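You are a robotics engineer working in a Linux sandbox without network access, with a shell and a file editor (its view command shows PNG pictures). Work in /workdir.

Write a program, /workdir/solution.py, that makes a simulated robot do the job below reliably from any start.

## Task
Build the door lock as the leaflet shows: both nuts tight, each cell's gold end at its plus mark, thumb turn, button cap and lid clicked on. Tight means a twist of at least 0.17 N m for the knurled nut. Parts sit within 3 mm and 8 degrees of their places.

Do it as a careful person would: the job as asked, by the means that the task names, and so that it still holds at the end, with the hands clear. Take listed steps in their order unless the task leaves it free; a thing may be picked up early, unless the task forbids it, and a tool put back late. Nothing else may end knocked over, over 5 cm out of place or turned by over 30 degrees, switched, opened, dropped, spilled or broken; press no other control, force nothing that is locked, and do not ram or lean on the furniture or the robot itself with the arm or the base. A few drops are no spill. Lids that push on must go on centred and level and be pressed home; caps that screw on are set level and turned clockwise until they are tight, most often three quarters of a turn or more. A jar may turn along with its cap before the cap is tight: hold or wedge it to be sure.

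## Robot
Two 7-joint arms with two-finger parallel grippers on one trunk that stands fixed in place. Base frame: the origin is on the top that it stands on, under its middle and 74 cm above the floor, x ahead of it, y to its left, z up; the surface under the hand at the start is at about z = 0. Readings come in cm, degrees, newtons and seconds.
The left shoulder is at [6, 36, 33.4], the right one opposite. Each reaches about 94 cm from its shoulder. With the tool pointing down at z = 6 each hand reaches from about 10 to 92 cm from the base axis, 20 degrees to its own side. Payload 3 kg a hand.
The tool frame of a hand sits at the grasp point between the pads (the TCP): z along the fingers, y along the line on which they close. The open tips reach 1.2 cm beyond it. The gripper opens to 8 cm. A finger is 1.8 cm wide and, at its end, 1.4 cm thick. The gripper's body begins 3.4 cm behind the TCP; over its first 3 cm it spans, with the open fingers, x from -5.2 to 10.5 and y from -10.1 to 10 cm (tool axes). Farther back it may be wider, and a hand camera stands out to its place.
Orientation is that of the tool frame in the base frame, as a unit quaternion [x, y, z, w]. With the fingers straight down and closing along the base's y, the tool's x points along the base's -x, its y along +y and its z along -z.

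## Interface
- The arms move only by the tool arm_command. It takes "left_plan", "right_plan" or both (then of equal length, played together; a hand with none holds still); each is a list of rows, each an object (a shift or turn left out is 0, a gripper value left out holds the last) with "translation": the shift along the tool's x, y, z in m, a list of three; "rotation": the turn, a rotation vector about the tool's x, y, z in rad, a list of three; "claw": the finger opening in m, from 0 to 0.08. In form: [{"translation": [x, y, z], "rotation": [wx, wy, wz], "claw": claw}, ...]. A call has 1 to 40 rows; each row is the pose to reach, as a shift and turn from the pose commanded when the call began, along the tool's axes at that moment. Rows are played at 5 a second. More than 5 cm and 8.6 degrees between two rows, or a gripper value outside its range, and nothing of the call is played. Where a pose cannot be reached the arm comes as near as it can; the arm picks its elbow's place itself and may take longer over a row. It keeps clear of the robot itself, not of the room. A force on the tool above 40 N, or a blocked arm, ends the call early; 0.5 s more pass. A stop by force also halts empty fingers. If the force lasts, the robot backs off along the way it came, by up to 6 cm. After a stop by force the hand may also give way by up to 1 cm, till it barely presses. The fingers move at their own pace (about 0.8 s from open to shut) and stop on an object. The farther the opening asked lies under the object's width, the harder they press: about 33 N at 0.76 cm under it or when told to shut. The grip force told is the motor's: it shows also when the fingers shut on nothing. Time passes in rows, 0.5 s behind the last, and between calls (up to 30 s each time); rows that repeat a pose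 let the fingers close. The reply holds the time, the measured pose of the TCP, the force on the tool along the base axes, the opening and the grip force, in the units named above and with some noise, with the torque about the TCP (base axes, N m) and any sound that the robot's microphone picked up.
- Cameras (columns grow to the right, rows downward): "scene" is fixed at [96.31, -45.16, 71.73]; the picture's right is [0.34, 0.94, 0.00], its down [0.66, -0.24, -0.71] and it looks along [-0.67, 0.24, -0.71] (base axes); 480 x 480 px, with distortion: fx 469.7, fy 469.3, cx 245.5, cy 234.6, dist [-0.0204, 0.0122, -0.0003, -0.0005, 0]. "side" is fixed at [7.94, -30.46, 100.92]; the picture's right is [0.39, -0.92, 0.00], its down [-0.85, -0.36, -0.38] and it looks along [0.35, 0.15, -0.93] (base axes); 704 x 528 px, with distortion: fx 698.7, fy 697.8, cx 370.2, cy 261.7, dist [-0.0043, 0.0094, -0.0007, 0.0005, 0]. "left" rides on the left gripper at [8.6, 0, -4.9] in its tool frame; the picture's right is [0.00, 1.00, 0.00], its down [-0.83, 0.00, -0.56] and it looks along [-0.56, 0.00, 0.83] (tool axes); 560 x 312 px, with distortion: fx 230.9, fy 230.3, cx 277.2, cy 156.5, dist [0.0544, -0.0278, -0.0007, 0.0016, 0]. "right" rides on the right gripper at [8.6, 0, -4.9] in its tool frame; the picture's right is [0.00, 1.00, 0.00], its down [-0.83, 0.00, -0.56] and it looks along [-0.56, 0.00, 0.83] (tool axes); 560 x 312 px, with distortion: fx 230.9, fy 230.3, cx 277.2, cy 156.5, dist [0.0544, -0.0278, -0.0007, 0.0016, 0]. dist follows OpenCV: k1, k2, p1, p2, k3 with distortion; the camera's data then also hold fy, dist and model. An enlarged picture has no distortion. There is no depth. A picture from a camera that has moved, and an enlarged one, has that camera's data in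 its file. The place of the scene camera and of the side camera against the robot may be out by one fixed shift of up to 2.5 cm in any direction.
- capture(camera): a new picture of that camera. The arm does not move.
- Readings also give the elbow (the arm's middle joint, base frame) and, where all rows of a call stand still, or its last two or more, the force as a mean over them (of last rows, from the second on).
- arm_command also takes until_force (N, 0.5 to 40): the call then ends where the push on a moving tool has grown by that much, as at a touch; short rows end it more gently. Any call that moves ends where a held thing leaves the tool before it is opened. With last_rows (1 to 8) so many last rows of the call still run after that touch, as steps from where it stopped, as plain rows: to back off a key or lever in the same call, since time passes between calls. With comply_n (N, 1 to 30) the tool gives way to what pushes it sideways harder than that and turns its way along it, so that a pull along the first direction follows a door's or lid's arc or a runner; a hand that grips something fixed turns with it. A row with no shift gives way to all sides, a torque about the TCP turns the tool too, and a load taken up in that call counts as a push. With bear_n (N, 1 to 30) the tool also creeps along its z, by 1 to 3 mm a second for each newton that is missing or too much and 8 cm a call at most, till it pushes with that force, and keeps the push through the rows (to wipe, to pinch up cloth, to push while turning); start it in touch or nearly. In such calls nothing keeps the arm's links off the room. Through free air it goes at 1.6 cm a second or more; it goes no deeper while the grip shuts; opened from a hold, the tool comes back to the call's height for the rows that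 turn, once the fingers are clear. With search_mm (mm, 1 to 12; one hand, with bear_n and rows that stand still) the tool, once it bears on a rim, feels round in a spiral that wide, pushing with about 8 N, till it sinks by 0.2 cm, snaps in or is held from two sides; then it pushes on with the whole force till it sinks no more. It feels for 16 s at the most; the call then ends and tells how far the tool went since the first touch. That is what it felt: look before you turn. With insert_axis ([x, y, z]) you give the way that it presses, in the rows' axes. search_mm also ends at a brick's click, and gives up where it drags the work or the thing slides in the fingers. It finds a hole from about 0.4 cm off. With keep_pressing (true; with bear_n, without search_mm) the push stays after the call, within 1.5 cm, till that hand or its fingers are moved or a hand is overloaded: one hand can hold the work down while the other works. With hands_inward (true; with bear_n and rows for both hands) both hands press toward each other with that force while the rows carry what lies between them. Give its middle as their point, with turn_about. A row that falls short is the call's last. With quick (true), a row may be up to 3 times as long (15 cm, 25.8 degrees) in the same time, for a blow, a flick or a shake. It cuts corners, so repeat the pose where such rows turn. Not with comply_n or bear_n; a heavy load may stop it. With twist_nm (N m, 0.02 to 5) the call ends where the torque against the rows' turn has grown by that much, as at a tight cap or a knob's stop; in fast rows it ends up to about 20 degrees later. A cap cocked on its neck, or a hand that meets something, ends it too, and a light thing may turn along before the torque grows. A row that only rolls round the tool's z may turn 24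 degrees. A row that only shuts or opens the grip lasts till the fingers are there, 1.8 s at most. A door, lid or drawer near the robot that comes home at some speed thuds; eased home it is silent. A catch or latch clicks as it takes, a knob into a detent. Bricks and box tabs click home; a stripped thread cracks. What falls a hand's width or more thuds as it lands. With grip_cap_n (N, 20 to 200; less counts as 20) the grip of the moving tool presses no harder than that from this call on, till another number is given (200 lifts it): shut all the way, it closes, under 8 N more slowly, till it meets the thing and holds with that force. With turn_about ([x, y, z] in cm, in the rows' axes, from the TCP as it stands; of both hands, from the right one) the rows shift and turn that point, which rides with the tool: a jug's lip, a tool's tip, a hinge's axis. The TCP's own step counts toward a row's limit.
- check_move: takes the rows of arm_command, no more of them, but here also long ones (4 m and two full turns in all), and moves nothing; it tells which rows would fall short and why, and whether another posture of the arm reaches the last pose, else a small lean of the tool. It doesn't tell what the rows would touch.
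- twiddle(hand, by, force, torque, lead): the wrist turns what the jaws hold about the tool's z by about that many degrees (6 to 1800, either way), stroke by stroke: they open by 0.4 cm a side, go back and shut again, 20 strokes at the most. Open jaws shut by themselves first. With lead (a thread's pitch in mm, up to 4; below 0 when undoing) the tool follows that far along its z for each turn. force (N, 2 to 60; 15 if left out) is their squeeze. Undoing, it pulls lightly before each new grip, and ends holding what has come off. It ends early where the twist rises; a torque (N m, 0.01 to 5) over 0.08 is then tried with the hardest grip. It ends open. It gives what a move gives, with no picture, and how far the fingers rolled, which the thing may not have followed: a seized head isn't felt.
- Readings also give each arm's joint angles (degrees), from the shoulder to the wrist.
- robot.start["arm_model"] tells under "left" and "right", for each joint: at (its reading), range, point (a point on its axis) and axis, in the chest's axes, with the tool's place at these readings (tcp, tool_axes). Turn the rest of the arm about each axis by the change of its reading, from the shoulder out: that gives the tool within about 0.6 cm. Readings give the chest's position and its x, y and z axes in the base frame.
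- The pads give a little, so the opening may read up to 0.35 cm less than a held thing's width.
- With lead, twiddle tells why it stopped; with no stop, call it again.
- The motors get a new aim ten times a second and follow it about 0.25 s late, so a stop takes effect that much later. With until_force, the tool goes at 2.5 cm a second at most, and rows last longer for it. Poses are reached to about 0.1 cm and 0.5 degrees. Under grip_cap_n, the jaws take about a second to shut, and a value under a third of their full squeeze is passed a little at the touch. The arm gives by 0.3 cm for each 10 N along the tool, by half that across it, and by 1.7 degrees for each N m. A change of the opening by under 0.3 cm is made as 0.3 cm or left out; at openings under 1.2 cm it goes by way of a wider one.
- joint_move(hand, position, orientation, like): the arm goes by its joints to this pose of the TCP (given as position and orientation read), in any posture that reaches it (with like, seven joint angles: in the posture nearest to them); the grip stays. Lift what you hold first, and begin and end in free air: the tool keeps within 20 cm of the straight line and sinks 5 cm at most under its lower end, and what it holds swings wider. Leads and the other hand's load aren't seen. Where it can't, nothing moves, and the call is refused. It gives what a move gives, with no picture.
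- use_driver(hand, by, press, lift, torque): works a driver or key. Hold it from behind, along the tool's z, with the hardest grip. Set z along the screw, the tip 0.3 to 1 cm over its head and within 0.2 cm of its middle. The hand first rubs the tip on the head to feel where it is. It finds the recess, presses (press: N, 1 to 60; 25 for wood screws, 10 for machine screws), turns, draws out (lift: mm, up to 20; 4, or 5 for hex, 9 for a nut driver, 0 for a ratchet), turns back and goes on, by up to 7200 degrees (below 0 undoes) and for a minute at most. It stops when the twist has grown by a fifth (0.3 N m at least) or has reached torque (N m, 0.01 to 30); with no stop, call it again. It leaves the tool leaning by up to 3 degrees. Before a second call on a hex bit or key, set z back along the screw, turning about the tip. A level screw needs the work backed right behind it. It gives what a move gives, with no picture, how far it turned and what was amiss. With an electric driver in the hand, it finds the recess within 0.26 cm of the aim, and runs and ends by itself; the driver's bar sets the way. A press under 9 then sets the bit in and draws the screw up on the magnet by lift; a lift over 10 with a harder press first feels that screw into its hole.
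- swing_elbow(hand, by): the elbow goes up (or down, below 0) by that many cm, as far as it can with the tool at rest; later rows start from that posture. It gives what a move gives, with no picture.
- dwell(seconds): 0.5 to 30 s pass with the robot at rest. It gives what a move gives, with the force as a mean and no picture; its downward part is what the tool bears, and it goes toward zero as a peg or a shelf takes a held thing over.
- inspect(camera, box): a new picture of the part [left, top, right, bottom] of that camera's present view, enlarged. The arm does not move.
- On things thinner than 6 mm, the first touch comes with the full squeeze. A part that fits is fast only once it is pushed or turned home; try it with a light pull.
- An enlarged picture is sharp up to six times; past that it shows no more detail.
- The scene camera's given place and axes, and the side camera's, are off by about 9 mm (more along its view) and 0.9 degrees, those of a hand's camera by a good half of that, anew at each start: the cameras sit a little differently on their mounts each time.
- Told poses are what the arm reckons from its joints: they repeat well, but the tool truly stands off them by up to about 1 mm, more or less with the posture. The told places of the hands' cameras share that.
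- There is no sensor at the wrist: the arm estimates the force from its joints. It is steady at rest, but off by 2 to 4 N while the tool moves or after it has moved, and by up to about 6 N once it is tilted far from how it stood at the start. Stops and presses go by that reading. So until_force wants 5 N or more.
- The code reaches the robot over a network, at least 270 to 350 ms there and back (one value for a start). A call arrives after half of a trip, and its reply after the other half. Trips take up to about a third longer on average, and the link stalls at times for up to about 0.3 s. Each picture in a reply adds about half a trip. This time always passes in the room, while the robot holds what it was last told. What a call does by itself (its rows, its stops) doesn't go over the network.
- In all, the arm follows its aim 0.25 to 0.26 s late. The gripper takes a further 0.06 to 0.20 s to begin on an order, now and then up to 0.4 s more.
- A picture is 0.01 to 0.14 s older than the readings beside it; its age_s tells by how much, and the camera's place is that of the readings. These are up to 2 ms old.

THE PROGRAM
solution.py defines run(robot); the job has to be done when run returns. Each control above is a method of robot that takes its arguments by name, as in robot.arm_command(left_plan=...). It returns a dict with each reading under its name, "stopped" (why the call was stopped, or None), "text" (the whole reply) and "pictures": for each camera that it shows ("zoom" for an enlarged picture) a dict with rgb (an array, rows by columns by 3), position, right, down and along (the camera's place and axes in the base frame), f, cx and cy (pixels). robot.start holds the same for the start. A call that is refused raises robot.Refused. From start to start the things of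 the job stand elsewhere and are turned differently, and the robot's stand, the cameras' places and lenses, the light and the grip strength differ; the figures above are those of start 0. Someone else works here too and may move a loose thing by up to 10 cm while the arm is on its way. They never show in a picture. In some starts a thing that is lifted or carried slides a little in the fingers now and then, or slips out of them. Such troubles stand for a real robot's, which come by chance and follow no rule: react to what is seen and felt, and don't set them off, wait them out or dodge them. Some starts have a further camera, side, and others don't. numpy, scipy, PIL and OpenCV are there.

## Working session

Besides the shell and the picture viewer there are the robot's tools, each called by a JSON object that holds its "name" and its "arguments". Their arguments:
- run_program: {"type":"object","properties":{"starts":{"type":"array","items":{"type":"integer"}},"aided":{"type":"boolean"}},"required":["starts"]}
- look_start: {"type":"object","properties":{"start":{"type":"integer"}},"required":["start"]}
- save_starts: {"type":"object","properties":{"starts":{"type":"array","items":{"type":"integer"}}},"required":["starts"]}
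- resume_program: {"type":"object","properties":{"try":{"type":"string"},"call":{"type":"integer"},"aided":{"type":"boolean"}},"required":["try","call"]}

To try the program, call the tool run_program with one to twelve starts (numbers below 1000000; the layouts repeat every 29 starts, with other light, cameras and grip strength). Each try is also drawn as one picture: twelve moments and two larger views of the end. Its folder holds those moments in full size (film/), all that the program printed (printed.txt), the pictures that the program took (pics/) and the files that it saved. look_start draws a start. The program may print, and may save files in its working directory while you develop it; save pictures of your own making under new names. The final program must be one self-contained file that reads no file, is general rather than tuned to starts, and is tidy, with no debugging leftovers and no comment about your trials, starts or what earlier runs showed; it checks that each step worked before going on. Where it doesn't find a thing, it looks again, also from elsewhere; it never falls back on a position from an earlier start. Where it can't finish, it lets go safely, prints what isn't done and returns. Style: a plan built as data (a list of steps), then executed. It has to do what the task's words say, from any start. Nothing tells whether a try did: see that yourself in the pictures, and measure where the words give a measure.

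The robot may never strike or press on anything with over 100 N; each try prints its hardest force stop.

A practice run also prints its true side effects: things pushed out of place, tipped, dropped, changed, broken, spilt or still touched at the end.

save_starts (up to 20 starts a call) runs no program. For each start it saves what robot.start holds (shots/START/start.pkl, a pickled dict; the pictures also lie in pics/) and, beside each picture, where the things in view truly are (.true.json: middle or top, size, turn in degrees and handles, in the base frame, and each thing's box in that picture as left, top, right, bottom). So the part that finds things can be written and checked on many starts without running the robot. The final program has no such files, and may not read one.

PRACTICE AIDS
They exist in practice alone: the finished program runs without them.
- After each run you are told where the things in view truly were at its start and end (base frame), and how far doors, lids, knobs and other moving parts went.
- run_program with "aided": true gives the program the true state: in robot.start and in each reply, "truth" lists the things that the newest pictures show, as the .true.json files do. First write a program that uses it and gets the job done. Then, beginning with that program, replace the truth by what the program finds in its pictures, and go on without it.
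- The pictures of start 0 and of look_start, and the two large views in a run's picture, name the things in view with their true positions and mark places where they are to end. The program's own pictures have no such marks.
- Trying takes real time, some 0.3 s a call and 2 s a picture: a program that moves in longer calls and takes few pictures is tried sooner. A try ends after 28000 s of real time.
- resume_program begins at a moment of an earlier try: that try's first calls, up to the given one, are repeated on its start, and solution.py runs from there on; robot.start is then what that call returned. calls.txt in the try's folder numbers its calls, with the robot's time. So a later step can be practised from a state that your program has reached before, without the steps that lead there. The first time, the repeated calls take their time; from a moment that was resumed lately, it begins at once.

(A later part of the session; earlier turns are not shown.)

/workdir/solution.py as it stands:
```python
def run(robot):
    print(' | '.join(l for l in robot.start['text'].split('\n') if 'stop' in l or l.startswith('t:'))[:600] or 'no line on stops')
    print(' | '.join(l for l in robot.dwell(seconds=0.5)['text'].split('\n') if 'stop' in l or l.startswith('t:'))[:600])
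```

```bash
cd /workdir && grep -h "stops so far" runs/*/trace.txt | grep -v "passed its limit" | cut -c1-260 | head -5; sed -n '573,760p' runs/060_start152/calls.txt | awk '{printf "%s:%.1f%s ", $1,$2-p,substr($4,1,1); p=$2}'; echo; echo; sed -n '761,1050p' runs/060_start152/calls.txt | awk '{printf "%s:%.1f%s ", $1,$2-p,substr($4,1,1); p=$2}'; echo; sed -n '316,323p' runs/041_start70/calls.txt | awk '{printf "%s:%.1f%s ", $1,$2-p,substr($4,1,1); p=$2}'; echo; sed -n '150,157p' runs/030_start7/calls.txt | awk '{printf "%s:%.1f%s ", $1,$2-p,substr($4,1,1); p=$2}'; echo;  sed -n '301,306p' runs/021_start8/calls.txt | awk '{printf "%s:%.1f%s ", $1,$2-p,substr($4,1,1); p=$2}'; grep -n -A2 "^BUZZER" runs/041_start70/solution.py | cut -c1-200
```

```text
260:    !! trouble: the left hand did not get where it was sent left hand out of reach, approached as far as the arm can: row 2 (row 2: the arm would meet the robot's body; short by 2.2 cm and 0.0 degrees) | stops so far: 1, the hardest at 40 N {'left_position
505:    !! trouble: the right hand did not get where it was sent right hand out of reach, approached as far as the arm can: row 12 (row 12: the arm would meet the robot's body; short by 0.4 cm and 0.0 degrees) | stops so far: 2, the hardest at 98 N {'right_pos
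429:    !! trouble: the right hand did not get where it was sent stops so far: 1, the hardest at 40 N | stopped in row 8 (right hand): the held thing left the tool; the commanded pose is now the measured one {'right_position': [32.4, 5.92, 11.8], 'right_force'
538:    !! trouble: the hand met something stops so far: 1, the hardest at 40 N | stopped in row 8 (left hand): the force on the tool changed by as much as was asked; the commanded pose now lies on the row's line, as far along as the tool got {'left_position':
241:    !! trouble: the hand met something stops so far: 1, the hardest at 65 N | stopped in row 6 (right hand): the force on the tool changed by as much as was asked; the commanded pose now lies on the row's line, as far along as the tool got {'right_position
573:1247.3i 574:6.3a 575:0.4i 576:2.5i 577:2.2a 578:2.0a 579:2.7a 580:2.1j 581:1.9j 582:0.3i 583:5.3a 584:2.4a 585:1.3a 586:2.6a 587:2.8j 588:2.5j 589:2.5j 590:1.9j 591:2.0j 592:1.2a 593:0.4c 594:0.6i 595:6.8a 596:0.3i 597:2.9i 598:2.3a 599:1.8a 600:2.7a 601:1.5j 602:1.5j 603:3.2a 604:0.4i 605:0.7c 606:1.5a 607:3.1a 608:1.0a 609:1.2a 610:2.5a 611:0.3i 612:2.3j 613:1.9j 614:2.6j 615:3.3j 616:2.4j 617:2.4j 618:2.0a 619:0.3c 620:0.6i 621:4.6a 622:0.4i 623:2.2a 624:1.7a 625:2.6a 626:2.1j 627:1.7j 628:1.8j 629:1.9j 630:1.7j 631:3.6a 632:0.4i 633:0.6c 634:1.5a 635:2.1a 636:3.9a 637:1.8a 638:3.9a 639:1.5a 640:1.0a 641:1.3a 642:2.5a 643:0.3i 644:3.7j 645:1.8j 646:1.9j 647:2.4j 648:2.4j 649:2.7j 650:2.0j 651:1.7j 652:2.0a 653:0.3c 654:0.6i 655:4.5a 656:0.4i 657:2.2a 658:1.8a 659:2.5a 660:1.7j 661:1.8a 662:0.4i 663:0.7c 664:1.4a 665:8.9a 666:1.1a 667:1.2a 668:2.5a 669:0.4i 670:2.9j 671:1.3a 672:0.3c 673:0.5i 674:4.4a 675:0.4i 676:2.2a 677:1.9a 678:2.4a 679:4.2j 680:2.8a 681:0.3i 682:0.7c 683:1.5a 684:4.7a 685:1.0a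 686:1.2a 687:2.5a 688:0.3i 689:3.2j 690:2.0j 691:2.7j 692:2.3j 693:2.8j 694:2.7j 695:2.2a 696:0.4c 697:0.5i 698:5.0a 699:0.4i 700:0.8i 701:2.3a 702:2.0a 703:2.6a 704:2.2j 705:2.0j 706:1.7j 707:1.7j 708:1.5j 709:3.8a 710:0.4i 711:0.7c 712:3.5a 713:1.6a 714:8.9a 715:1.0a 716:1.3a 717:2.4a 718:0.3i 719:5.4j 720:1.6j 721:2.4j 722:2.2j 723:3.4j 724:2.6j 725:1.4a 726:0.3c 727:0.6i 728:4.4a 729:0.4i 730:2.2a 731:2.2a 732:2.6a 733:3.3j 734:3.4j 735:2.2a 736:0.3i 737:0.7c 738:1.7a 739:2.8a 740:1.1a 741:3.3a 742:1.6a 743:1.0a 744:1.7a 745:1.0a 746:1.4a 747:3.8a 748:1.9a 749:1.7a 750:1.0a 751:1.4a 752:3.3a 753:1.6a 754:1.7a 755:1.0a 756:1.5a 757:3.3a 758:1.9a 759:1.6a 760:1.1a 

761:1628.6a 762:4.5a 763:1.3a 764:1.6a 765:1.0a 766:1.5a 767:3.4a 768:1.7a 769:1.7a 770:1.0a 771:1.4a 772:3.3a 773:2.1a 774:1.7a 775:1.1a 776:1.3a 777:3.2a 778:1.7a 779:1.7a 780:1.0a 781:1.4a 782:3.3a 783:1.7a 784:1.7a 785:1.1a 786:1.2a 787:3.8a 788:1.7a 789:1.6a 790:1.0a 791:1.3a 792:3.6a 793:1.7a 794:1.6a 795:1.1a 796:1.2a 797:3.3a 798:1.6a 799:1.6a 800:1.1a 801:1.3a 802:3.2a 803:1.6a 804:1.6a 805:1.1a 806:1.5a 807:3.6a 808:1.7a 809:1.7a 810:1.0a 811:1.4a 812:3.3a 813:1.6a 814:1.7a 815:1.1a 816:1.4a 817:4.1a 818:1.6a 819:1.6a 820:1.1a 821:1.2a 822:3.2a 823:1.7a 824:1.7a 825:1.0a 826:1.4a 827:3.8a 828:1.7a 829:1.6a 830:1.0a 831:1.3a 832:4.0a 833:1.7a 834:1.6a 835:1.0a 836:1.5a 837:3.6a 838:1.7a 839:1.7a 840:1.1a 841:1.3a 842:3.6a 843:1.7a 844:1.7a 845:1.1a 846:1.4a 847:3.7a 848:1.6a 849:1.6a 850:1.1a 851:1.5a 852:3.6a 853:1.7a 854:1.6a 855:1.1a 856:1.4a 857:3.3a 858:1.7a 859:1.6a 860:1.1a 861:1.2a 862:1.4a 863:1.2a 864:1.1a 865:1.0a 866:1.4a 867:1.4a 868:1.5a 869:2.2a 870:0.3i 871:5.8j 872:2.1j 873:3.1j 874:3.0j 875:2.4j 876:1.2a 877:0.4c 878:0.5i 879:4.5a 880:0.3i 881:2.3a 882:2.0a 883:3.2a 884:4.5j 885:2.2a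 886:0.4i 887:0.6c 888:1.5a 889:2.5a 890:1.1a 891:6.7a 892:1.6a 893:1.1a 894:2.2a 895:1.0a 896:1.5a 897:4.8a 898:1.7a 899:2.2a 900:1.1a 901:1.2a 902:5.1a 903:1.6a 904:2.3a 905:1.0a 906:1.4a 907:4.8a 908:1.7a 909:2.3a 910:1.0a 911:1.5a 912:4.6a 913:1.7a 914:2.3a 915:1.1a 916:1.4a 917:4.7a 918:1.6a 919:2.3a 920:1.0a 921:1.4a 922:4.7a 923:1.6a 924:2.3a 925:1.0a 926:1.3a 927:4.7a 928:1.7a 929:2.2a 930:1.0a 931:1.3a 932:4.6a 933:1.7a 934:2.2a 935:1.1a 936:1.4a 937:4.7a 938:1.6a 939:2.3a 940:1.0a 941:1.2a 942:4.7a 943:1.7a 944:2.2a 945:1.0a 946:1.3a 947:4.8a 948:1.7a 949:2.2a 950:1.1a 951:1.4a 952:7.0a 953:1.7a 954:2.2a 955:1.1a 956:1.4a 957:5.8a 958:1.7a 959:2.2a 960:1.0a 961:1.3a 962:3.4a 963:1.2a 964:1.7a 965:1.0a 966:1.5a 967:1.3a 968:1.4a 969:2.3a 970:0.3i 971:3.6j 972:2.3j 973:2.3j 974:2.5j 975:2.5j 976:1.2a 977:0.3c 978:0.6i 979:4.5a 980:0.3i 981:2.2a 982:1.5a 983:2.4a 984:4.6j 985:2.2a 986:0.3i 987:0.7c 988:1.4a 989:3.2a 990:1.0a 991:1.3a 992:1.6a 993:1.5a 994:1.0a 995:5.5a 996:1.2a 997:2.1a 998:0.3i 999:5.7j 1000:1.5a 1001:0.3c 1002:0.6i 1003:4.9a 1004:0.3i 1005:2.3a 1006:1.8a 1007:2.7a 1008:3.8j 1009:3.8j 1010:0.4i 1011:5.1a 1012:2.4a 1013:1.2a 1014:2.7a 1015:3.2j 1016:1.2a 1017:0.3c 1018:0.5i 1019:4.9a 1020:0.3i 1021:2.3a 1022:2.3a 1023:2.6a 1024:1.8j 1025:2.0a 1026:0.4i 1027:0.6c 1028:1.5a 1029:2.7a 1030:1.1a 1031:3.7a 1032:1.2a 1033:1.7a 1034:1.4a 1035:1.1a 1036:5.5a 1037:1.2a 1038:1.9a 1039:0.4i 1040:3.7j 1041:1.5a 1042:0.3c 1043:0.6i 1044:4.6a 1045:0.4i 1046:2.2a 1047:1.9a 1048:2.6a 1049:3.5j 1050:2.7a 
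316:615.0c 317:0.5i 318:4.3a 319:0.3i 320:2.2a 321:1.5a 322:2.4a 323:3.5j 
150:266.3a 151:1.2a 152:1.5a 153:1.5a 154:1.5a 155:5.1a 156:3.2a 157:0.4i 
301:515.1a 302:0.2i 303:2.2a 304:1.1a 305:2.0a 306:1.7j 896:BUZZER = Kind('buzzer', [*peg(0, 0, (0, 1.3), 0.69, 'dark'), disc(0, 0, 1.3, 0.14, ''), underside(disc(0, 0, 0, 0.69, 'dark'))],
897-              ROUND, (Grip((0, 0, 1.02), 0.32, 1.4, fits=True), *(Grip((0, 0, z), 0.55, 1.4) for z in (0.75, 0.4))),
898-              falls=(SIDE, OVER))
```

```bash
cd /workdir && cp final_v5.py solution.py && wc -l solution.py && ls && ls src && ls runs 2>/dev/null | tail -30
```

```text
2584 solution.py
bad0.pkl
bad1.pkl
bad2.pkl
build.py
colours.py
dev.py
disc0.pkl
disc1.pkl
e1.py
e2.py
e3.py
e4.py
ed.py
exp
fh0.pkl
fh1.pkl
fh2.pkl
final.py
final_v1.py
final_v2.py
final_v3.py
final_v4.py
final_v5.py
fitparts.py
fitplate.py
fitplate2.py
fitplate3.py
grab.py
lay.py
lib.py
m9.pkl
mkresume.py
mkset.py
mkset2.py
montage.py
near.py
o1.txt
o2.txt
ortho.py
p1.py
p2.py
p3.py
p4.py
pics
plate0.pkl
plate_cam.pkl
plate_tool.pkl
plates.pkl
polar.py
probe_rows.pkl
runs
shots
show.py
showplan.sh
smoke.py
solution.py
spots.pkl
src
src_v1
src_v10
src_v2
src_v3
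src_v4
src_v5
src_v6
src_v7
src_v8
src_v9
start0
summ.py
t_a.py
t_align.py
t_align2.py
t_an.py
t_an2.py
t_an3.py
t_an4.py
t_an5.py
t_arm.py
t_arm2.py
t_b2.py
t_bad.py
t_base.py
t_bias.py
t_cal.py
t_cal2.py
t_col.py
t_cover.py
t_disc.py
t_disc2.py
t_disc3.py
t_epi.py
t_err.py
t_ex.py
t_fh.py
t_fing.py
t_fing2.py
t_fit.py
t_gap.py
t_hand.py
t_hist.py
t_host.py
t_host2.py
t_id.py
t_id2.py
t_leaf.py
t_leaf2.py
t_loc.py
t_met.py
t_mount.py
t_one.py
t_p4.py
t_p5.py
t_p6.py
t_p7.py
t_park.py
t_plan.py
t_plan2.py
t_plan3.py
t_plates.py
t_probe.py
t_probe2.py
t_probe3.py
t_rack.py
t_rec.py
t_ref.py
t_rel.py
t_right.py
t_scale.py
t_scale2.py
t_spot.py
t_spot2.py
t_spread.py
t_tip.py
t_why.py
t_x.py
t_y.py
trace.txt
truth.py
view
where.py
xlib.py
a_geom.py
b_arm.py
c_motion.py
d_shapes.py
e_vision.py
f_bench.py
g_carry.py
h_look.py
i_steps.py
j_work.py
058_start129
058_start130
058_start131
058_start132
058_start133
058_start134
058_start135
059_start136
059_start137
059_start138
059_start139
059_start140
059_start141
059_start142
059_start143
059_start144
059_start145
060_start146
060_start147
060_start148
060_start149
060_start150
060_start151
060_start152
060_start153
060_start154
060_start155
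061_start152
062_start152
063_start152
```

```bash
cd /workdir && ls runs/060_start152 && wc -l runs/060_start152/calls.txt && sed -n 250,312p runs/060_start152/calls.txt | cut -c1-200; ls runs/063_start152; cat runs/063_start152/printed.txt | head -40
```

```text
calls.txt
film
film.png
pics
printed.txt
solution.py
1068 runs/060_start152/calls.txt
250 536.3 s joint_move
251 539.1 s joint_move
252 541.7 s joint_move
253 544.5 s joint_move
254 546.6 s joint_move
255 548.2 s arm_command
256 548.5 s capture
257 549.0 s inspect
258 549.9 s inspect
259 554.5 s arm_command
260 554.9 s inspect
261 557.1 s arm_command
262 559.0 s arm_command
263 561.4 s arm_command
264 563.1 s joint_move
265 566.6 s arm_command
266 567.0 s inspect
267 567.7 s capture
268 569.3 s arm_command
269 572.1 s arm_command
270 573.2 s arm_command
271 574.4 s arm_command
272 575.9 s arm_command
273 577.7 s arm_command
274 579.1 s arm_command
275 584.7 s arm_command
276 586.0 s arm_command
277 588.1 s arm_command
278 593.8 s arm_command
279 595.0 s arm_command
280 597.5 s arm_command
281 597.8 s inspect
282 600.8 s joint_move
283 603.5 s joint_move
284 605.1 s arm_command
285 605.4 s capture
286 606.0 s inspect
287 610.7 s arm_command
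288 611.0 s inspect
289 613.2 s arm_command
290 615.1 s arm_command
291 618.2 s arm_command
292 620.4 s joint_move
293 622.4 s joint_move
294 625.8 s arm_command
295 626.2 s inspect
296 626.8 s capture
297 628.3 s arm_command
298 630.8 s arm_command
299 631.8 s arm_command
300 633.1 s arm_command
301 634.5 s arm_command
302 636.2 s arm_command
303 637.6 s arm_command
304 643.0 s arm_command
305 644.3 s arm_command
306 646.4 s arm_command
307 651.5 s arm_command
308 652.8 s arm_command
309 655.3 s arm_command
310 655.6 s inspect
311 659.6 s joint_move
312 662.4 s joint_move
calls.txt
film
film.png
printed.txt
solution.py
t: 548.5
t: 549.8
```

```bash
cd /workdir && cat src/b_arm.py
```

```text
# ---------------------------------------------------------------- the arms
# Joint angles are kept in the right arm's sense; the left arm reads its roll joints the other way.

HANDS = ('left', 'right')
OTHER = {'left': 'right', 'right': 'left'}
SHOULDER = {'left': np.array([6.0, 36.0, 33.4]), 'right': np.array([6.0, -36.0, 33.4])}
SENSE = {'left': np.array([-1, 1, -1, 1, -1, 1, -1.0]), 'right': np.ones(7)}
MIRROR = {'left': np.array([1, -1, 1.0]), 'right': np.ones(3)}
JOINT_RANGE = np.array([[-164, 164], [-99, 99], [-164, 164], [6, 174], [-164, 164], [-33, 179], [-209, 119.0]])
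LIMITS = {h: np.sort(JOINT_RANGE * SENSE[h][:, None], axis=1) for h in HANDS}
LINKS = np.array([[0, 0, 0], [0, 0, 0], [0, 0, 31.6], [8.25, 0, 0], [-8.25, 0, 38.4], [0, 0, 0], [-8.8, 0, 0]])
AXES = (2, 1, 2, 1, 2, 1, 2)
TOOL_LENGTH = 20.7
POINTING_DOWN = turn(y=180)
MOUNT = shift(8.6, 0, -4.9) @ turn(y=-34.2) @ turn(z=90)
TIP = 1.2
EMPTY_HAND = 4.0
CLEAR_HEIGHT = 14.0

# Spheres (x, y, z, radius) that cover each link in its own frame; the last list is in the tool frame.
LINK_SPHERES = [
    [(0, -7.3, 0, 5.8), (0, -3, 0, 5.8), (0, -4, -7, 5.6), (0, -1, -12.5, 5.6), (0, 0, -17, 5.8)],
    [(0, 7.3, 0, 5.8), (0, 3, 0, 5.8), (0, 4, 7, 5.6), (0, 1, 12.5, 5.6), (0, 0, 17, 5.8)],
    [(0, 0, -10, 5.8), (3, 2, -4.5, 5.8), (8.25, 6, 0, 5.5), (8.25, 2, 0, 5.7)],
    [(0, -2, 0, 5.7), (0, -6, 0, 5.5), (-5.2, -2, 4.5, 5.8), (-8.25, 0, 10, 5.8)],
    [(0, 0, -23, 5.8), (0, 3, -18.5, 5.3), (0, 6.5, -14, 3.8), (0, 8.3, -10, 3.5), (0, 9.3, -6, 3.7),
     (0, 8.3, 0, 5), (0, 4.5, 0, 5.2)],
    [(0, -0.8, 0, 5.2), (-4.5, 0, -0.5, 5.2), (-8.8, 0, -4, 5), (-8.8, 0, 1, 5)],
    [(0, 0, -13, 5.1), (0, -6, -12.3, 3.4), (0, 0, -7, 3.5), (0, 4, -6.7, 3.3), (0, -4, -6.7, 3.3),
     (0, 7.2, -6.3, 3.1), (0, -7.2, -6.3, 3.1), (0, 7.2, -9.5, 3.1), (0, -7.2, -9.5, 3.1),
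     (-3, 0, -6, 2.3), (-3, 0, -9, 2.3), (5.3, 0, -8, 1.5), (8.5, 0, -5.9, 2.3)],
]
SPHERE_LINK = np.concatenate([[k] * len(s) for k, s in enumerate(LINK_SPHERES)])
SPHERES = np.vstack(LINK_SPHERES)
SPHERES[SPHERE_LINK == 6, 2] += TOOL_LENGTH
FOOT_SPHERES = np.array([(0, 0, 10, 5.9), (0.3, 0, 3, 7.2), (-6, 0, 5, 7.5), (-3, 5, -1, 5), (-3, -5, -1, 5),
                         (-10.5, 4.5, 0, 5.8), (-10.5, -4.5, 0, 5.8)])
# The robot keeps a margin between its arms, and stays out of a cylinder (radius, height) round each foot.
OWN_MARGIN = 2.2
FOOT_ZONE = (10.1, 13.9)
MAST_SPHERES = np.array([(0, 0, 2.5, 5.6), (3, 0, 9.5, 4.4), (-2, 0, 9.5, 4.4), (-7, 0, 9.5, 4.4)]
                        + [(0.23 * (12 - z), 0, z, 2.8) for z in np.arange(14, 76, 3.5)] + [(-17, 0, 85, 13)])
STAND_SPHERES = np.vstack([MAST_SPHERES] + [FOOT_SPHERES + [*SHOULDER[h][:2], 0, 0] for h in HANDS])


def rotations(axis, angles):
    """Rotation matrices about y (axis 1) or z (axis 2)."""
    c, s = np.cos(np.radians(angles)), np.sin(np.radians(angles))
    R = np.zeros(np.shape(angles) + (3, 3))
    i, j = (2, 0) if axis == 1 else (0, 1)
    R[..., axis, axis], R[..., i, i], R[..., j, j], R[..., j, i], R[..., i, j] = 1, c, c, s, -s
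    return R


def link_frames(hand, q):
    """Axes (n, 7, 3, 3) and origins (n, 7, 3) of the links for postures q (n, 7)."""
    R, p = np.eye(3), np.tile(SHOULDER[hand], (len(q), 1))
    axes, origins = [], []
    for k in range(7):
        p = p + R @ LINKS[k]
        R = R @ rotations(AXES[k], q[:, k])
        axes.append(R)
        origins.append(p)
    return np.stack(axes, 1), np.stack(origins, 1)


def tool_pose(hand, q):
    R, p = link_frames(hand, np.array([q]))
    T = pose(p[0, 6] + TOOL_LENGTH * R[0, 6, :, 2])
    T[:3, :3] = R[0, 6]
    return T


def tool_points(hand, q):
    R, p = link_frames(hand, q)
    return p[:, 6] + TOOL_LENGTH * R[:, 6, :, 2]


def tool_at(xyz, yaw=0.0, lean=0.0):
    """The tool pointing down, camera behind it as seen along `yaw`, tips leant toward the camera's side."""
    return pose(xyz, yaw) @ POINTING_DOWN @ turn(y=lean)


def postures(hand, T, step=4.0):
    """All postures that give this tool pose, for rolls of the last joint `step` apart."""
    q7 = np.tile(np.arange(*LIMITS[hand][6], step), 2)
    branch = np.repeat([1, -1], len(q7) // 2)
    R6 = T[:3, :3] @ rotations(2, -q7)
    back = SHOULDER[hand] - (apply(T, [0, 0, -TOOL_LENGTH]) - R6 @ LINKS[6])
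    upper, fore = LINKS[2] + LINKS[3], LINKS[4]
    with np.errstate(invalid='ignore'):
        bend = np.arccos((norm(back) ** 2 - upper @ upper - fore @ fore) / (2 * norm(upper) * norm(fore)))
        q4 = np.degrees(bend + np.arctan2(upper[0], upper[2]) - np.arctan2(fore[0], fore[2]))
        v4 = -(rotations(1, -q4) @ upper + fore)
        v6 = np.einsum('nji,nj->ni', R6, back)
        q6 = np.degrees(branch * np.arccos(v4[:, 2] / np.hypot(v6[:, 0], v6[:, 2])) - np.arctan2(v6[:, 0], v6[:, 2]))
    v5 = np.einsum('nij,nj->ni', rotations(1, q6), v6)
    q5 = np.degrees(np.arctan2(0, v4[:, 0]) - np.arctan2(v5[:, 1], v5[:, 0]))
    R3 = R6 @ rotations(1, -q6) @ rotations(2, -q5) @ rotations(1, -q4)
    q1 = np.degrees(np.arctan2(R3[:, 1, 2], R3[:, 0, 2]))
    q2 = np.degrees(np.arccos(R3[:, 2, 2].clip(-1, 1)))
    q3 = np.degrees(np.arctan2(R3[:, 2, 1], -R3[:, 2, 0]))
    q = np.vstack([np.c_[wrap(np.c_[q1 + flip, sign * q2, q3 + flip, q4, q5, q6]), q7]
                   for sign, flip in ((1, 0), (-1, 180))])
    return q[limit_room(hand, q) > 0]


def limit_room(hand, q):
    return np.minimum(q - LIMITS[hand][:, 0], LIMITS[hand][:, 1] - q).min(-1)


def follow(hand, q, T, steps=4):
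    """The postures through which the least joint motion takes the tool straight to T."""
    start = tool_pose(hand, q)
    path = [np.array(q, float)]
    for k in range(1, steps + 1):
        goal, q = between(start, T, k / steps), path[-1].copy()
        for _ in range(3):
            R, p = (a[0] for a in link_frames(hand, q[None]))
            tcp = p[6] + TOOL_LENGTH * R[6, :, 2]
            axes = R[np.arange(7), :, AXES]
            J = np.c_[np.cross(axes, tcp - p), 30 * axes].T
            miss = np.r_[goal[:3, 3] - tcp, 30 * cv2.Rodrigues(goal[:3, :3] @ R[6].T)[0][:, 0]]
            q += np.degrees(J.T @ np.linalg.solve(J @ J.T + 0.01 * np.eye(6), miss))
        path.append(q)


def between(A, B, share):
    return A @ twist(untwist(inv(A) @ B) * share)


def sphere_centres(hand, q):
    R, p = link_frames(hand, q)
    return np.einsum('nkij,kj->nki', R[:, SPHERE_LINK], SPHERES[:, :3] * MIRROR[hand]) + p[:, SPHERE_LINK]
```

```bash
cd /workdir && cat runs/063_start152/solution.py; cat runs/062_start152/solution.py; cat src/c_motion.py
```

```text
def run(robot):
    print(' | '.join(l for l in robot.start['text'].split('\n') if 'stop' in l or l.startswith('t:'))[:600] or 'no line on stops')
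    print(' | '.join(l for l in robot.dwell(seconds=0.5)['text'].split('\n') if 'stop' in l or l.startswith('t:'))[:600])
def run(robot):
    s = robot.start
    print(s['t'], s.get('stopped'), s['left_position'], s['left_joint angles'], s['right_position'], s['right_joint angles'])


# ---------------------------------------------------------------- moving clear of things

class Trouble(Exception):
    """A step did not work; the program may try it again."""


class Impasse(Exception):
    """The job cannot be brought any further."""


class Refusal(Trouble):
    """The robot would not do a call."""


class Snag(Trouble):
    """Something is in a hand's way."""


class Shortfall(Snag):
    """An arm cannot go as far as it was sent."""


# What may end one try at a step: trouble with the work, or a view or posture that the numerics cannot handle.
SETBACKS = (Trouble, ArithmeticError, LookupError, ValueError, RuntimeError, cv2.error)
SELF_PAIRS = np.array([(i, j) for i, j in itertools.combinations(range(len(SPHERES)), 2)
                       if SPHERE_LINK[j] - SPHERE_LINK[i] >= 4
                       or SPHERE_LINK[i] == 4 and SPHERE_LINK[j] == 6 and SPHERES[i, 2] < -5])
GENTLE = 0.6
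JOINT_WEIGHT = np.array([1, 1, 1, 1, 0.6, 0.6, 0.35])
FOLDS = ((-44, 140), (-30, 125), (-35, 105), (-20, 85), (-25, 75))


def folded(way, shoulder, elbow):
    """An arm drawn in toward its own foot, with the tool pointing down."""
    return np.array([way, shoulder, 0, elbow, 0, 180 - shoulder - elbow, 0.0])


class Room:
    """What the links must keep clear of: the robot itself, the table, walls and tall things.

    The robot stops short of itself unasked, so where there is no other way that margin may be cut by `daring`.
    """

    def __init__(self):
        self.walls = np.zeros((0, 4))
        self.tall, self.daring = [], 0.0
        self.posture, self.parked = {}, {}
        self.refused = {hand: [] for hand in HANDS}
        self.random = np.random.default_rng(0)

    def furnish(self, base, stand):
        """Sets the walls behind and beside the work, and a place for each arm to wait that is far from the work."""
        feet = apply(inv(base), list(SHOULDER.values()))[:, 0]
        back = apply(inv(base), stand.points.mean(0))[1] + 4
        self.walls = np.array([(0, -1, 0, back), (1, 0, 0, max(64, 14 - feet.min())),
                               (-1, 0, 0, max(64, 14 + feet.max()))]) @ inv(base)
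        self.tall = [stand]
        places = [*itertools.product(range(-40, 41, 16), range(-20, 21, 10)), *itertools.product((-9, 0, 9), (-4, 4))]
        tools = [base @ tool_at((x, y, 5), yaw) for x, y in places for yaw in range(0, 360, 90)]
        self.parked = {}
        self.parked = {hand: self.waiting_posture(hand, base, tools) for hand in HANDS}

    def waiting_posture(self, hand, base, tools):
        """The folded posture that is least in the way of the other arm at these tool poses, and easy to swing to."""
        theirs = np.vstack([self.choices(OTHER[hand], T)[0][:1] for T in tools])
        if not len(theirs):
            raise Trouble('the work is out of reach')
        centres = sphere_centres(OTHER[hand], theirs).reshape(-1, 3)
        toward = np.degrees(np.arctan2(*(base[:3, 3] - SHOULDER[hand])[1::-1]))

        def cost(q):
            gaps = cdist(centres, sphere_centres(hand, q[None])[0]).reshape(len(theirs), -1).min(1)
            cramped = max(0, 3 - self.clearance(hand, np.linspace(np.r_[toward, q[1:]], q, 16), {}).min())
            overhead = max(0, 55 - norm((tool_pose(hand, q) - base)[:2, 3]))
            return abs(q[0] - toward) / 30 - q[3] / 25 + 8 * np.clip(26 - gaps, 0, 14).mean() + 3 * cramped + overhead / 6

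        return min((folded(way, *bend) for way in range(-150, 151, 15) for bend in FOLDS), key=cost)

    def clearance(self, hand, q, others, load=0.0):
        """The least gap of each posture, with the other arm as in `others` and a ball of radius `load` in hand."""
        centres, radii, links = sphere_centres(hand, q), SPHERES[:, 3], SPHERE_LINK
        i, j = SELF_PAIRS.T
        own = [norm(centres[:, i] - centres[:, j]) - radii[i] - radii[j] - np.where(links[i] < 2, OWN_MARGIN, -0.5)]
        gaps = [centres[..., 2] - radii + np.where(links < 6, -4.5, 2)]
        for shoulder in SHOULDER.values():
            outer = centres[:, links >= 2]
            beyond = np.stack([norm((outer - shoulder)[..., :2]), outer[..., 2]], -1) - FOOT_ZONE
            own.append(norm(beyond.clip(0)) + beyond.max(-1).clip(None, 0) - radii[links >= 2])
        if load:
            centres = np.concatenate([centres, tool_points(hand, q)[:, None]], 1)
            radii, links = np.r_[radii, load], np.r_[links, 6]
        fixed = STAND_SPHERES
        if OTHER[hand] in others:
            other = sphere_centres(OTHER[hand], others[OTHER[hand]][None])[0]
            fixed = np.vstack([fixed, np.c_[other, SPHERES[:, 3] + OWN_MARGIN]])
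        outer = links >= 2
        apart = cdist(centres[:, outer].reshape(-1, 3), fixed[:, :3]) - fixed[:, 3]
        own.append(apart.min(1).reshape(len(q), -1) - radii[outer])
        gaps += [centres[:, outer] @ wall[:3] + wall[3] - radii[outer] for wall in self.walls]
        gaps += [(centres @ s.planes[:, :3].T + s.planes[:, 3]).max(-1) - radii for s in self.tall]
        return np.minimum(np.hstack(own).min(1) + self.daring, np.hstack(gaps).min(1))

    def hides(self, eye, points, hand=None):
        """Which points the robot hides from an eye, not counting the hand that carries the eye."""
        balls = np.vstack([STAND_SPHERES] + [np.c_[sphere_centres(h, self.posture[h][None])[0], SPHERES[:, 3]]
                                             [(SPHERE_LINK < 6) | (h != hand)] for h in HANDS])
        rays, centres = points - eye, balls[:, :3] - eye
        share = (rays @ centres.T / norm(rays)[:, None] ** 2).clip(0, 1)
        return (norm(share[..., None] * rays[:, None] - centres) < balls[:, 3]).any(1)

    def strain(self, hand, q):
        """How awkward each posture is, or how like one that the robot refused; infinite where it is not free."""
        spare, gap = limit_room(hand, q), self.clearance(hand, q, self.parked)
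        cost = ((q[:, 2] / 50) ** 2 + (q[:, 4] / 60) ** 2 + 25 / spare.clip(1) + 6 / gap.clip(0.5, 8)
                + (np.minimum(q[:, 3] - 60, 0) / 15) ** 2
                + sum(8 * np.exp(-(norm((q - refused)[:, :6]) / 40) ** 2) for refused in self.refused[hand]))
        return np.where((spare > 7) & (gap > 0.7), cost, np.inf)

    def choices(self, hand, T):
        """Free postures for a tool pose with their costs, the most comfortable first."""
        q = postures(hand, T)
        q = q[(limit_room(hand, q) > 13) & (np.abs(q[:, 2]) < 100) & (np.abs(q[:, 4]) < 120) & (q[:, 3] > 35)]
        cost = self.strain(hand, q) if len(q) else np.zeros(0)
        order = np.argsort(cost)[:np.isfinite(cost).sum()]
        return q[order], cost[order]

    def route(self, hand, start, goal, load):
        """Postures through which straight joint moves lead to the goal, well above the work."""
        ends = np.array([start, goal])
        at_ends = self.clearance(hand, ends, self.posture, load) - 0.3
        floor = min(CLEAR_HEIGHT + 2, tool_points(hand, ends)[:, 2].min()) - 1.5

        def free(a, b):
            q = np.linspace(a, b, 2 + int(np.abs(JOINT_WEIGHT * (b - a)).max() / 2))
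            level = link_frames(hand, q)[0][:, 6, 2, 2].max() < -0.2
            need = (at_ends + (cdist(q * JOINT_WEIGHT, ends * JOINT_WEIGHT) - 15).clip(0) / 15).min(1).clip(None, 2.5)
            return (level and tool_points(hand, q)[:, 2].min() > floor
                    and np.all(self.clearance(hand, q, self.posture, load) > need))

        if free(start, goal):
            return [goal]
        trees = [[[start]], [[goal]]]
        for attempt in range(2500):
            aim = self.random.normal(start + self.random.random() * (goal - start), (15 + attempt / 25) * JOINT_WEIGHT)
            aim = aim.clip(LIMITS[hand][:, 0] + 14, LIMITS[hand][:, 1] - 14)
            grown = []
            for tree in trees:
                path = min(tree, key=lambda p: norm(JOINT_WEIGHT * (p[-1] - aim)))
                for share in (1.0, 0.3):
                    step = path[-1] + share * (aim - path[-1])
                    if free(path[-1], step):
                        tree.append(path + [step])
                        grown += [tree[-1]] * (share == 1)
                        break
            if len(grown) == 2:
                path, short = grown[0] + grown[1][-2::-1], [start]
                while len(path) > 1:
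                    path = path[next((k for k in range(len(path) - 1, 1, -1) if free(path[0], path[k])), 1):]
                    short.append(path[0])
                return short[1:]
        raise Trouble(f'no free way for the {hand} arm')

    def lowered(self, hand, q, height, load):
        """A posture like this one with the tool down at a height, if that is free."""
        T = tool_pose(hand, q)
        way = follow(hand, q, shift(z=min(0, height - T[2, 3])) @ T)
        free = (limit_room(hand, way) > 13) & (self.clearance(hand, way, self.posture, load) > 2.5)
        return way[max(0, [*free, False].index(False) - 1)]


class Arm:
    """One arm with its hand and camera.

    `load` is how far what it holds stands out from the grasp point, and `overhead` the posture that it last travelled to.
    """

    def __init__(self, name, link, room):
        self.name, self.link, self.room = name, link, room
        self.lens = Picture(link.robot.start['pictures'][name])
        self.mount = np.eye(4)
        self.load = 0.0
        self.aim, self.overhead = self.at, self.q

    def reading(self, key):
        return np.array(self.link.readings[f'{self.name}_{key}'], float)

    @property
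    def at(self):
        T = pose(self.reading('position'))
        T[:3, :3] = Rotation.from_quat(self.reading('orientation')).as_matrix()
        return T

    @property
    def q(self):
        return self.reading('joint angles') * SENSE[self.name]

    @property
    def width(self):
        return float(self.reading('gripper_width'))

    def can_reach(self, goal):
        return self.room.strain(self.name, follow(self.name, self.q, goal)[1:]).max() < np.inf

    def play(self, rows, **options):
        return self.link.call('arm_command', **{f'{self.name}_plan': rows}, **options)

    def path(self, poses, **options):
        """Goes through poses, one a row. With until_force or twist_nm it tells whether it was stopped."""
        moves = [untwist(inv(self.aim) @ T) for T in poses]
        stopped = self.play([{'translation': (move[:3] / 100).tolist(), 'rotation': np.radians(move[3:]).tolist()}
                             for move in moves], **options)['stopped']
        astray = norm(untwist(inv(poses[-1]) @ self.at) / [1, 1, 1, 5, 5, 5]) > 0.7
        self.aim = self.at if stopped or astray else poses[-1]
        if astray and not stopped:
            self.room.refused[self.name].append(self.q)
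            raise Shortfall(f'the {self.name} hand did not get where it was sent')
        if stopped and not options:
            raise Trouble(f'the {self.name} hand was stopped')
        return bool(stopped)

    def line(self, goal, pace=GENTLE, **options):
        """Goes straight, `pace` cm a row."""
        move = untwist(inv(self.aim) @ goal)
        count = int(np.clip(np.ceil(max(norm(move[:3]) / pace, norm(move[3:]) / 7)), 1, 40))
        return self.path([between(self.aim, goal, k / count) for k in range(1, count + 1)], **options)

    def roll(self, angle):
        """Turns the hand quickly about its own axis."""
        count = int(abs(angle) / 23) + 1
        self.path([self.aim @ turn(z=angle * k / count) for k in range(1, count + 1)])

    def grip(self, opening, most_n=200):
        if self.play([{'claw': float(np.clip(opening, 0, 8)) / 100}], grip_cap_n=most_n)['stopped']:
            self.aim = self.at
        return self.width

    def release(self, opening):
        """Opens the fingers, and wider for as long as they still clamp something."""
        for wider in opening + np.array([0, 0.4, 0.8]):
            if self.grip(wider) < wider - 0.15 or self.reading('grip_force') < 8:
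                break

    def travel(self, goal):
        """Goes by the joints to a posture on a way that is clear, and level if the hand holds something.

        The robot finds its own way past a piece that it refuses.
        """
        corners, pieces = [self.q, *self.room.route(self.name, self.q, goal, self.load or EMPTY_HAND)], []
        for start, end in zip(corners, corners[1:]):
            way = tool_points(self.name, np.linspace(start, end, 9))
            bow = norm(way - np.linspace(way[0], way[-1], 9)).max()
            count = 1 + int(max(np.sqrt(bow / (1.5 if self.load else 5)), np.abs(JOINT_WEIGHT * (end - start)).max() / 70))
            pieces.extend(np.linspace(start, end, count + 1)[1:])
        height = tool_points(self.name, np.array([self.q, goal]))[:, 2].max()
        for q in pieces[:-1]:
            with suppress(Refusal):
                self.swing(self.room.lowered(self.name, q, height, self.load) if self.load else q)
        try:
            self.swing(goal)
        except Refusal:
            self.room.refused[self.name].append(goal)
            raise
        self.overhead = goal

    def swing(self, q):
        T = tool_pose(self.name, q)
        stopped = self.link.call('joint_move', hand=self.name, position=T[:3, 3].tolist(),
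                                 orientation=Rotation.from_matrix(T[:3, :3]).as_quat().tolist(),
                                 like=(q * SENSE[self.name]).tolist())['stopped']
        self.aim = T
        if stopped or norm((self.at - T)[:3, 3]) > 2:
            self.aim = self.at
            raise Trouble(f'the {self.name} arm was stopped on its way')

    def picture(self, box=None):
        if box is None:
            data = self.link.call('capture', camera=self.name)['pictures'][self.name]
        else:
            data = self.link.call('inspect', camera=self.name, box=[int(round(b)) for b in box])['pictures']['zoom']
        picture = Picture(data)
        picture.tool = picture.told @ inv(MOUNT)
        picture.tool[:3, 3] = self.reading('position')
        picture.at = picture.tool @ MOUNT @ self.mount
        return picture

    def close_up(self, points, most=4.0):
        """A picture enlarged to just hold these points."""
        self.lens.at = self.at @ MOUNT @ self.mount
        size = np.array([self.lens.width, self.lens.height])
        uv = self.lens.project(points).clip(0, size)
        half = size / 2 * np.clip(np.max((np.ptp(uv, axis=0) + 16) / size), 1 / most, 1)
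        middle = np.clip((uv.min(0) + uv.max(0)) / 2, half, size - half)
        return self.picture(np.r_[middle - half, middle + half])


class Link:
    """The robot, with its newest readings and the number of clicks that it has heard."""

    def __init__(self, robot, room):
        self.robot, self.room, self.readings, self.clicks = robot, room, {}, 0
        self.note(robot.start)

    def note(self, reply):
        self.readings.update(reply)
        for hand in HANDS:
            self.room.posture[hand] = np.array(self.readings[f'{hand}_joint angles'], float) * SENSE[hand]

    def call(self, control, **arguments):
        try:
            reply = getattr(self.robot, control)(**arguments)
        except self.robot.Refused as refusal:
            raise Refusal(f'{control} was refused: {refusal}') from None
        self.note(reply)
        self.clicks += 'snap' in str(reply.get('heard'))
        return reply
```

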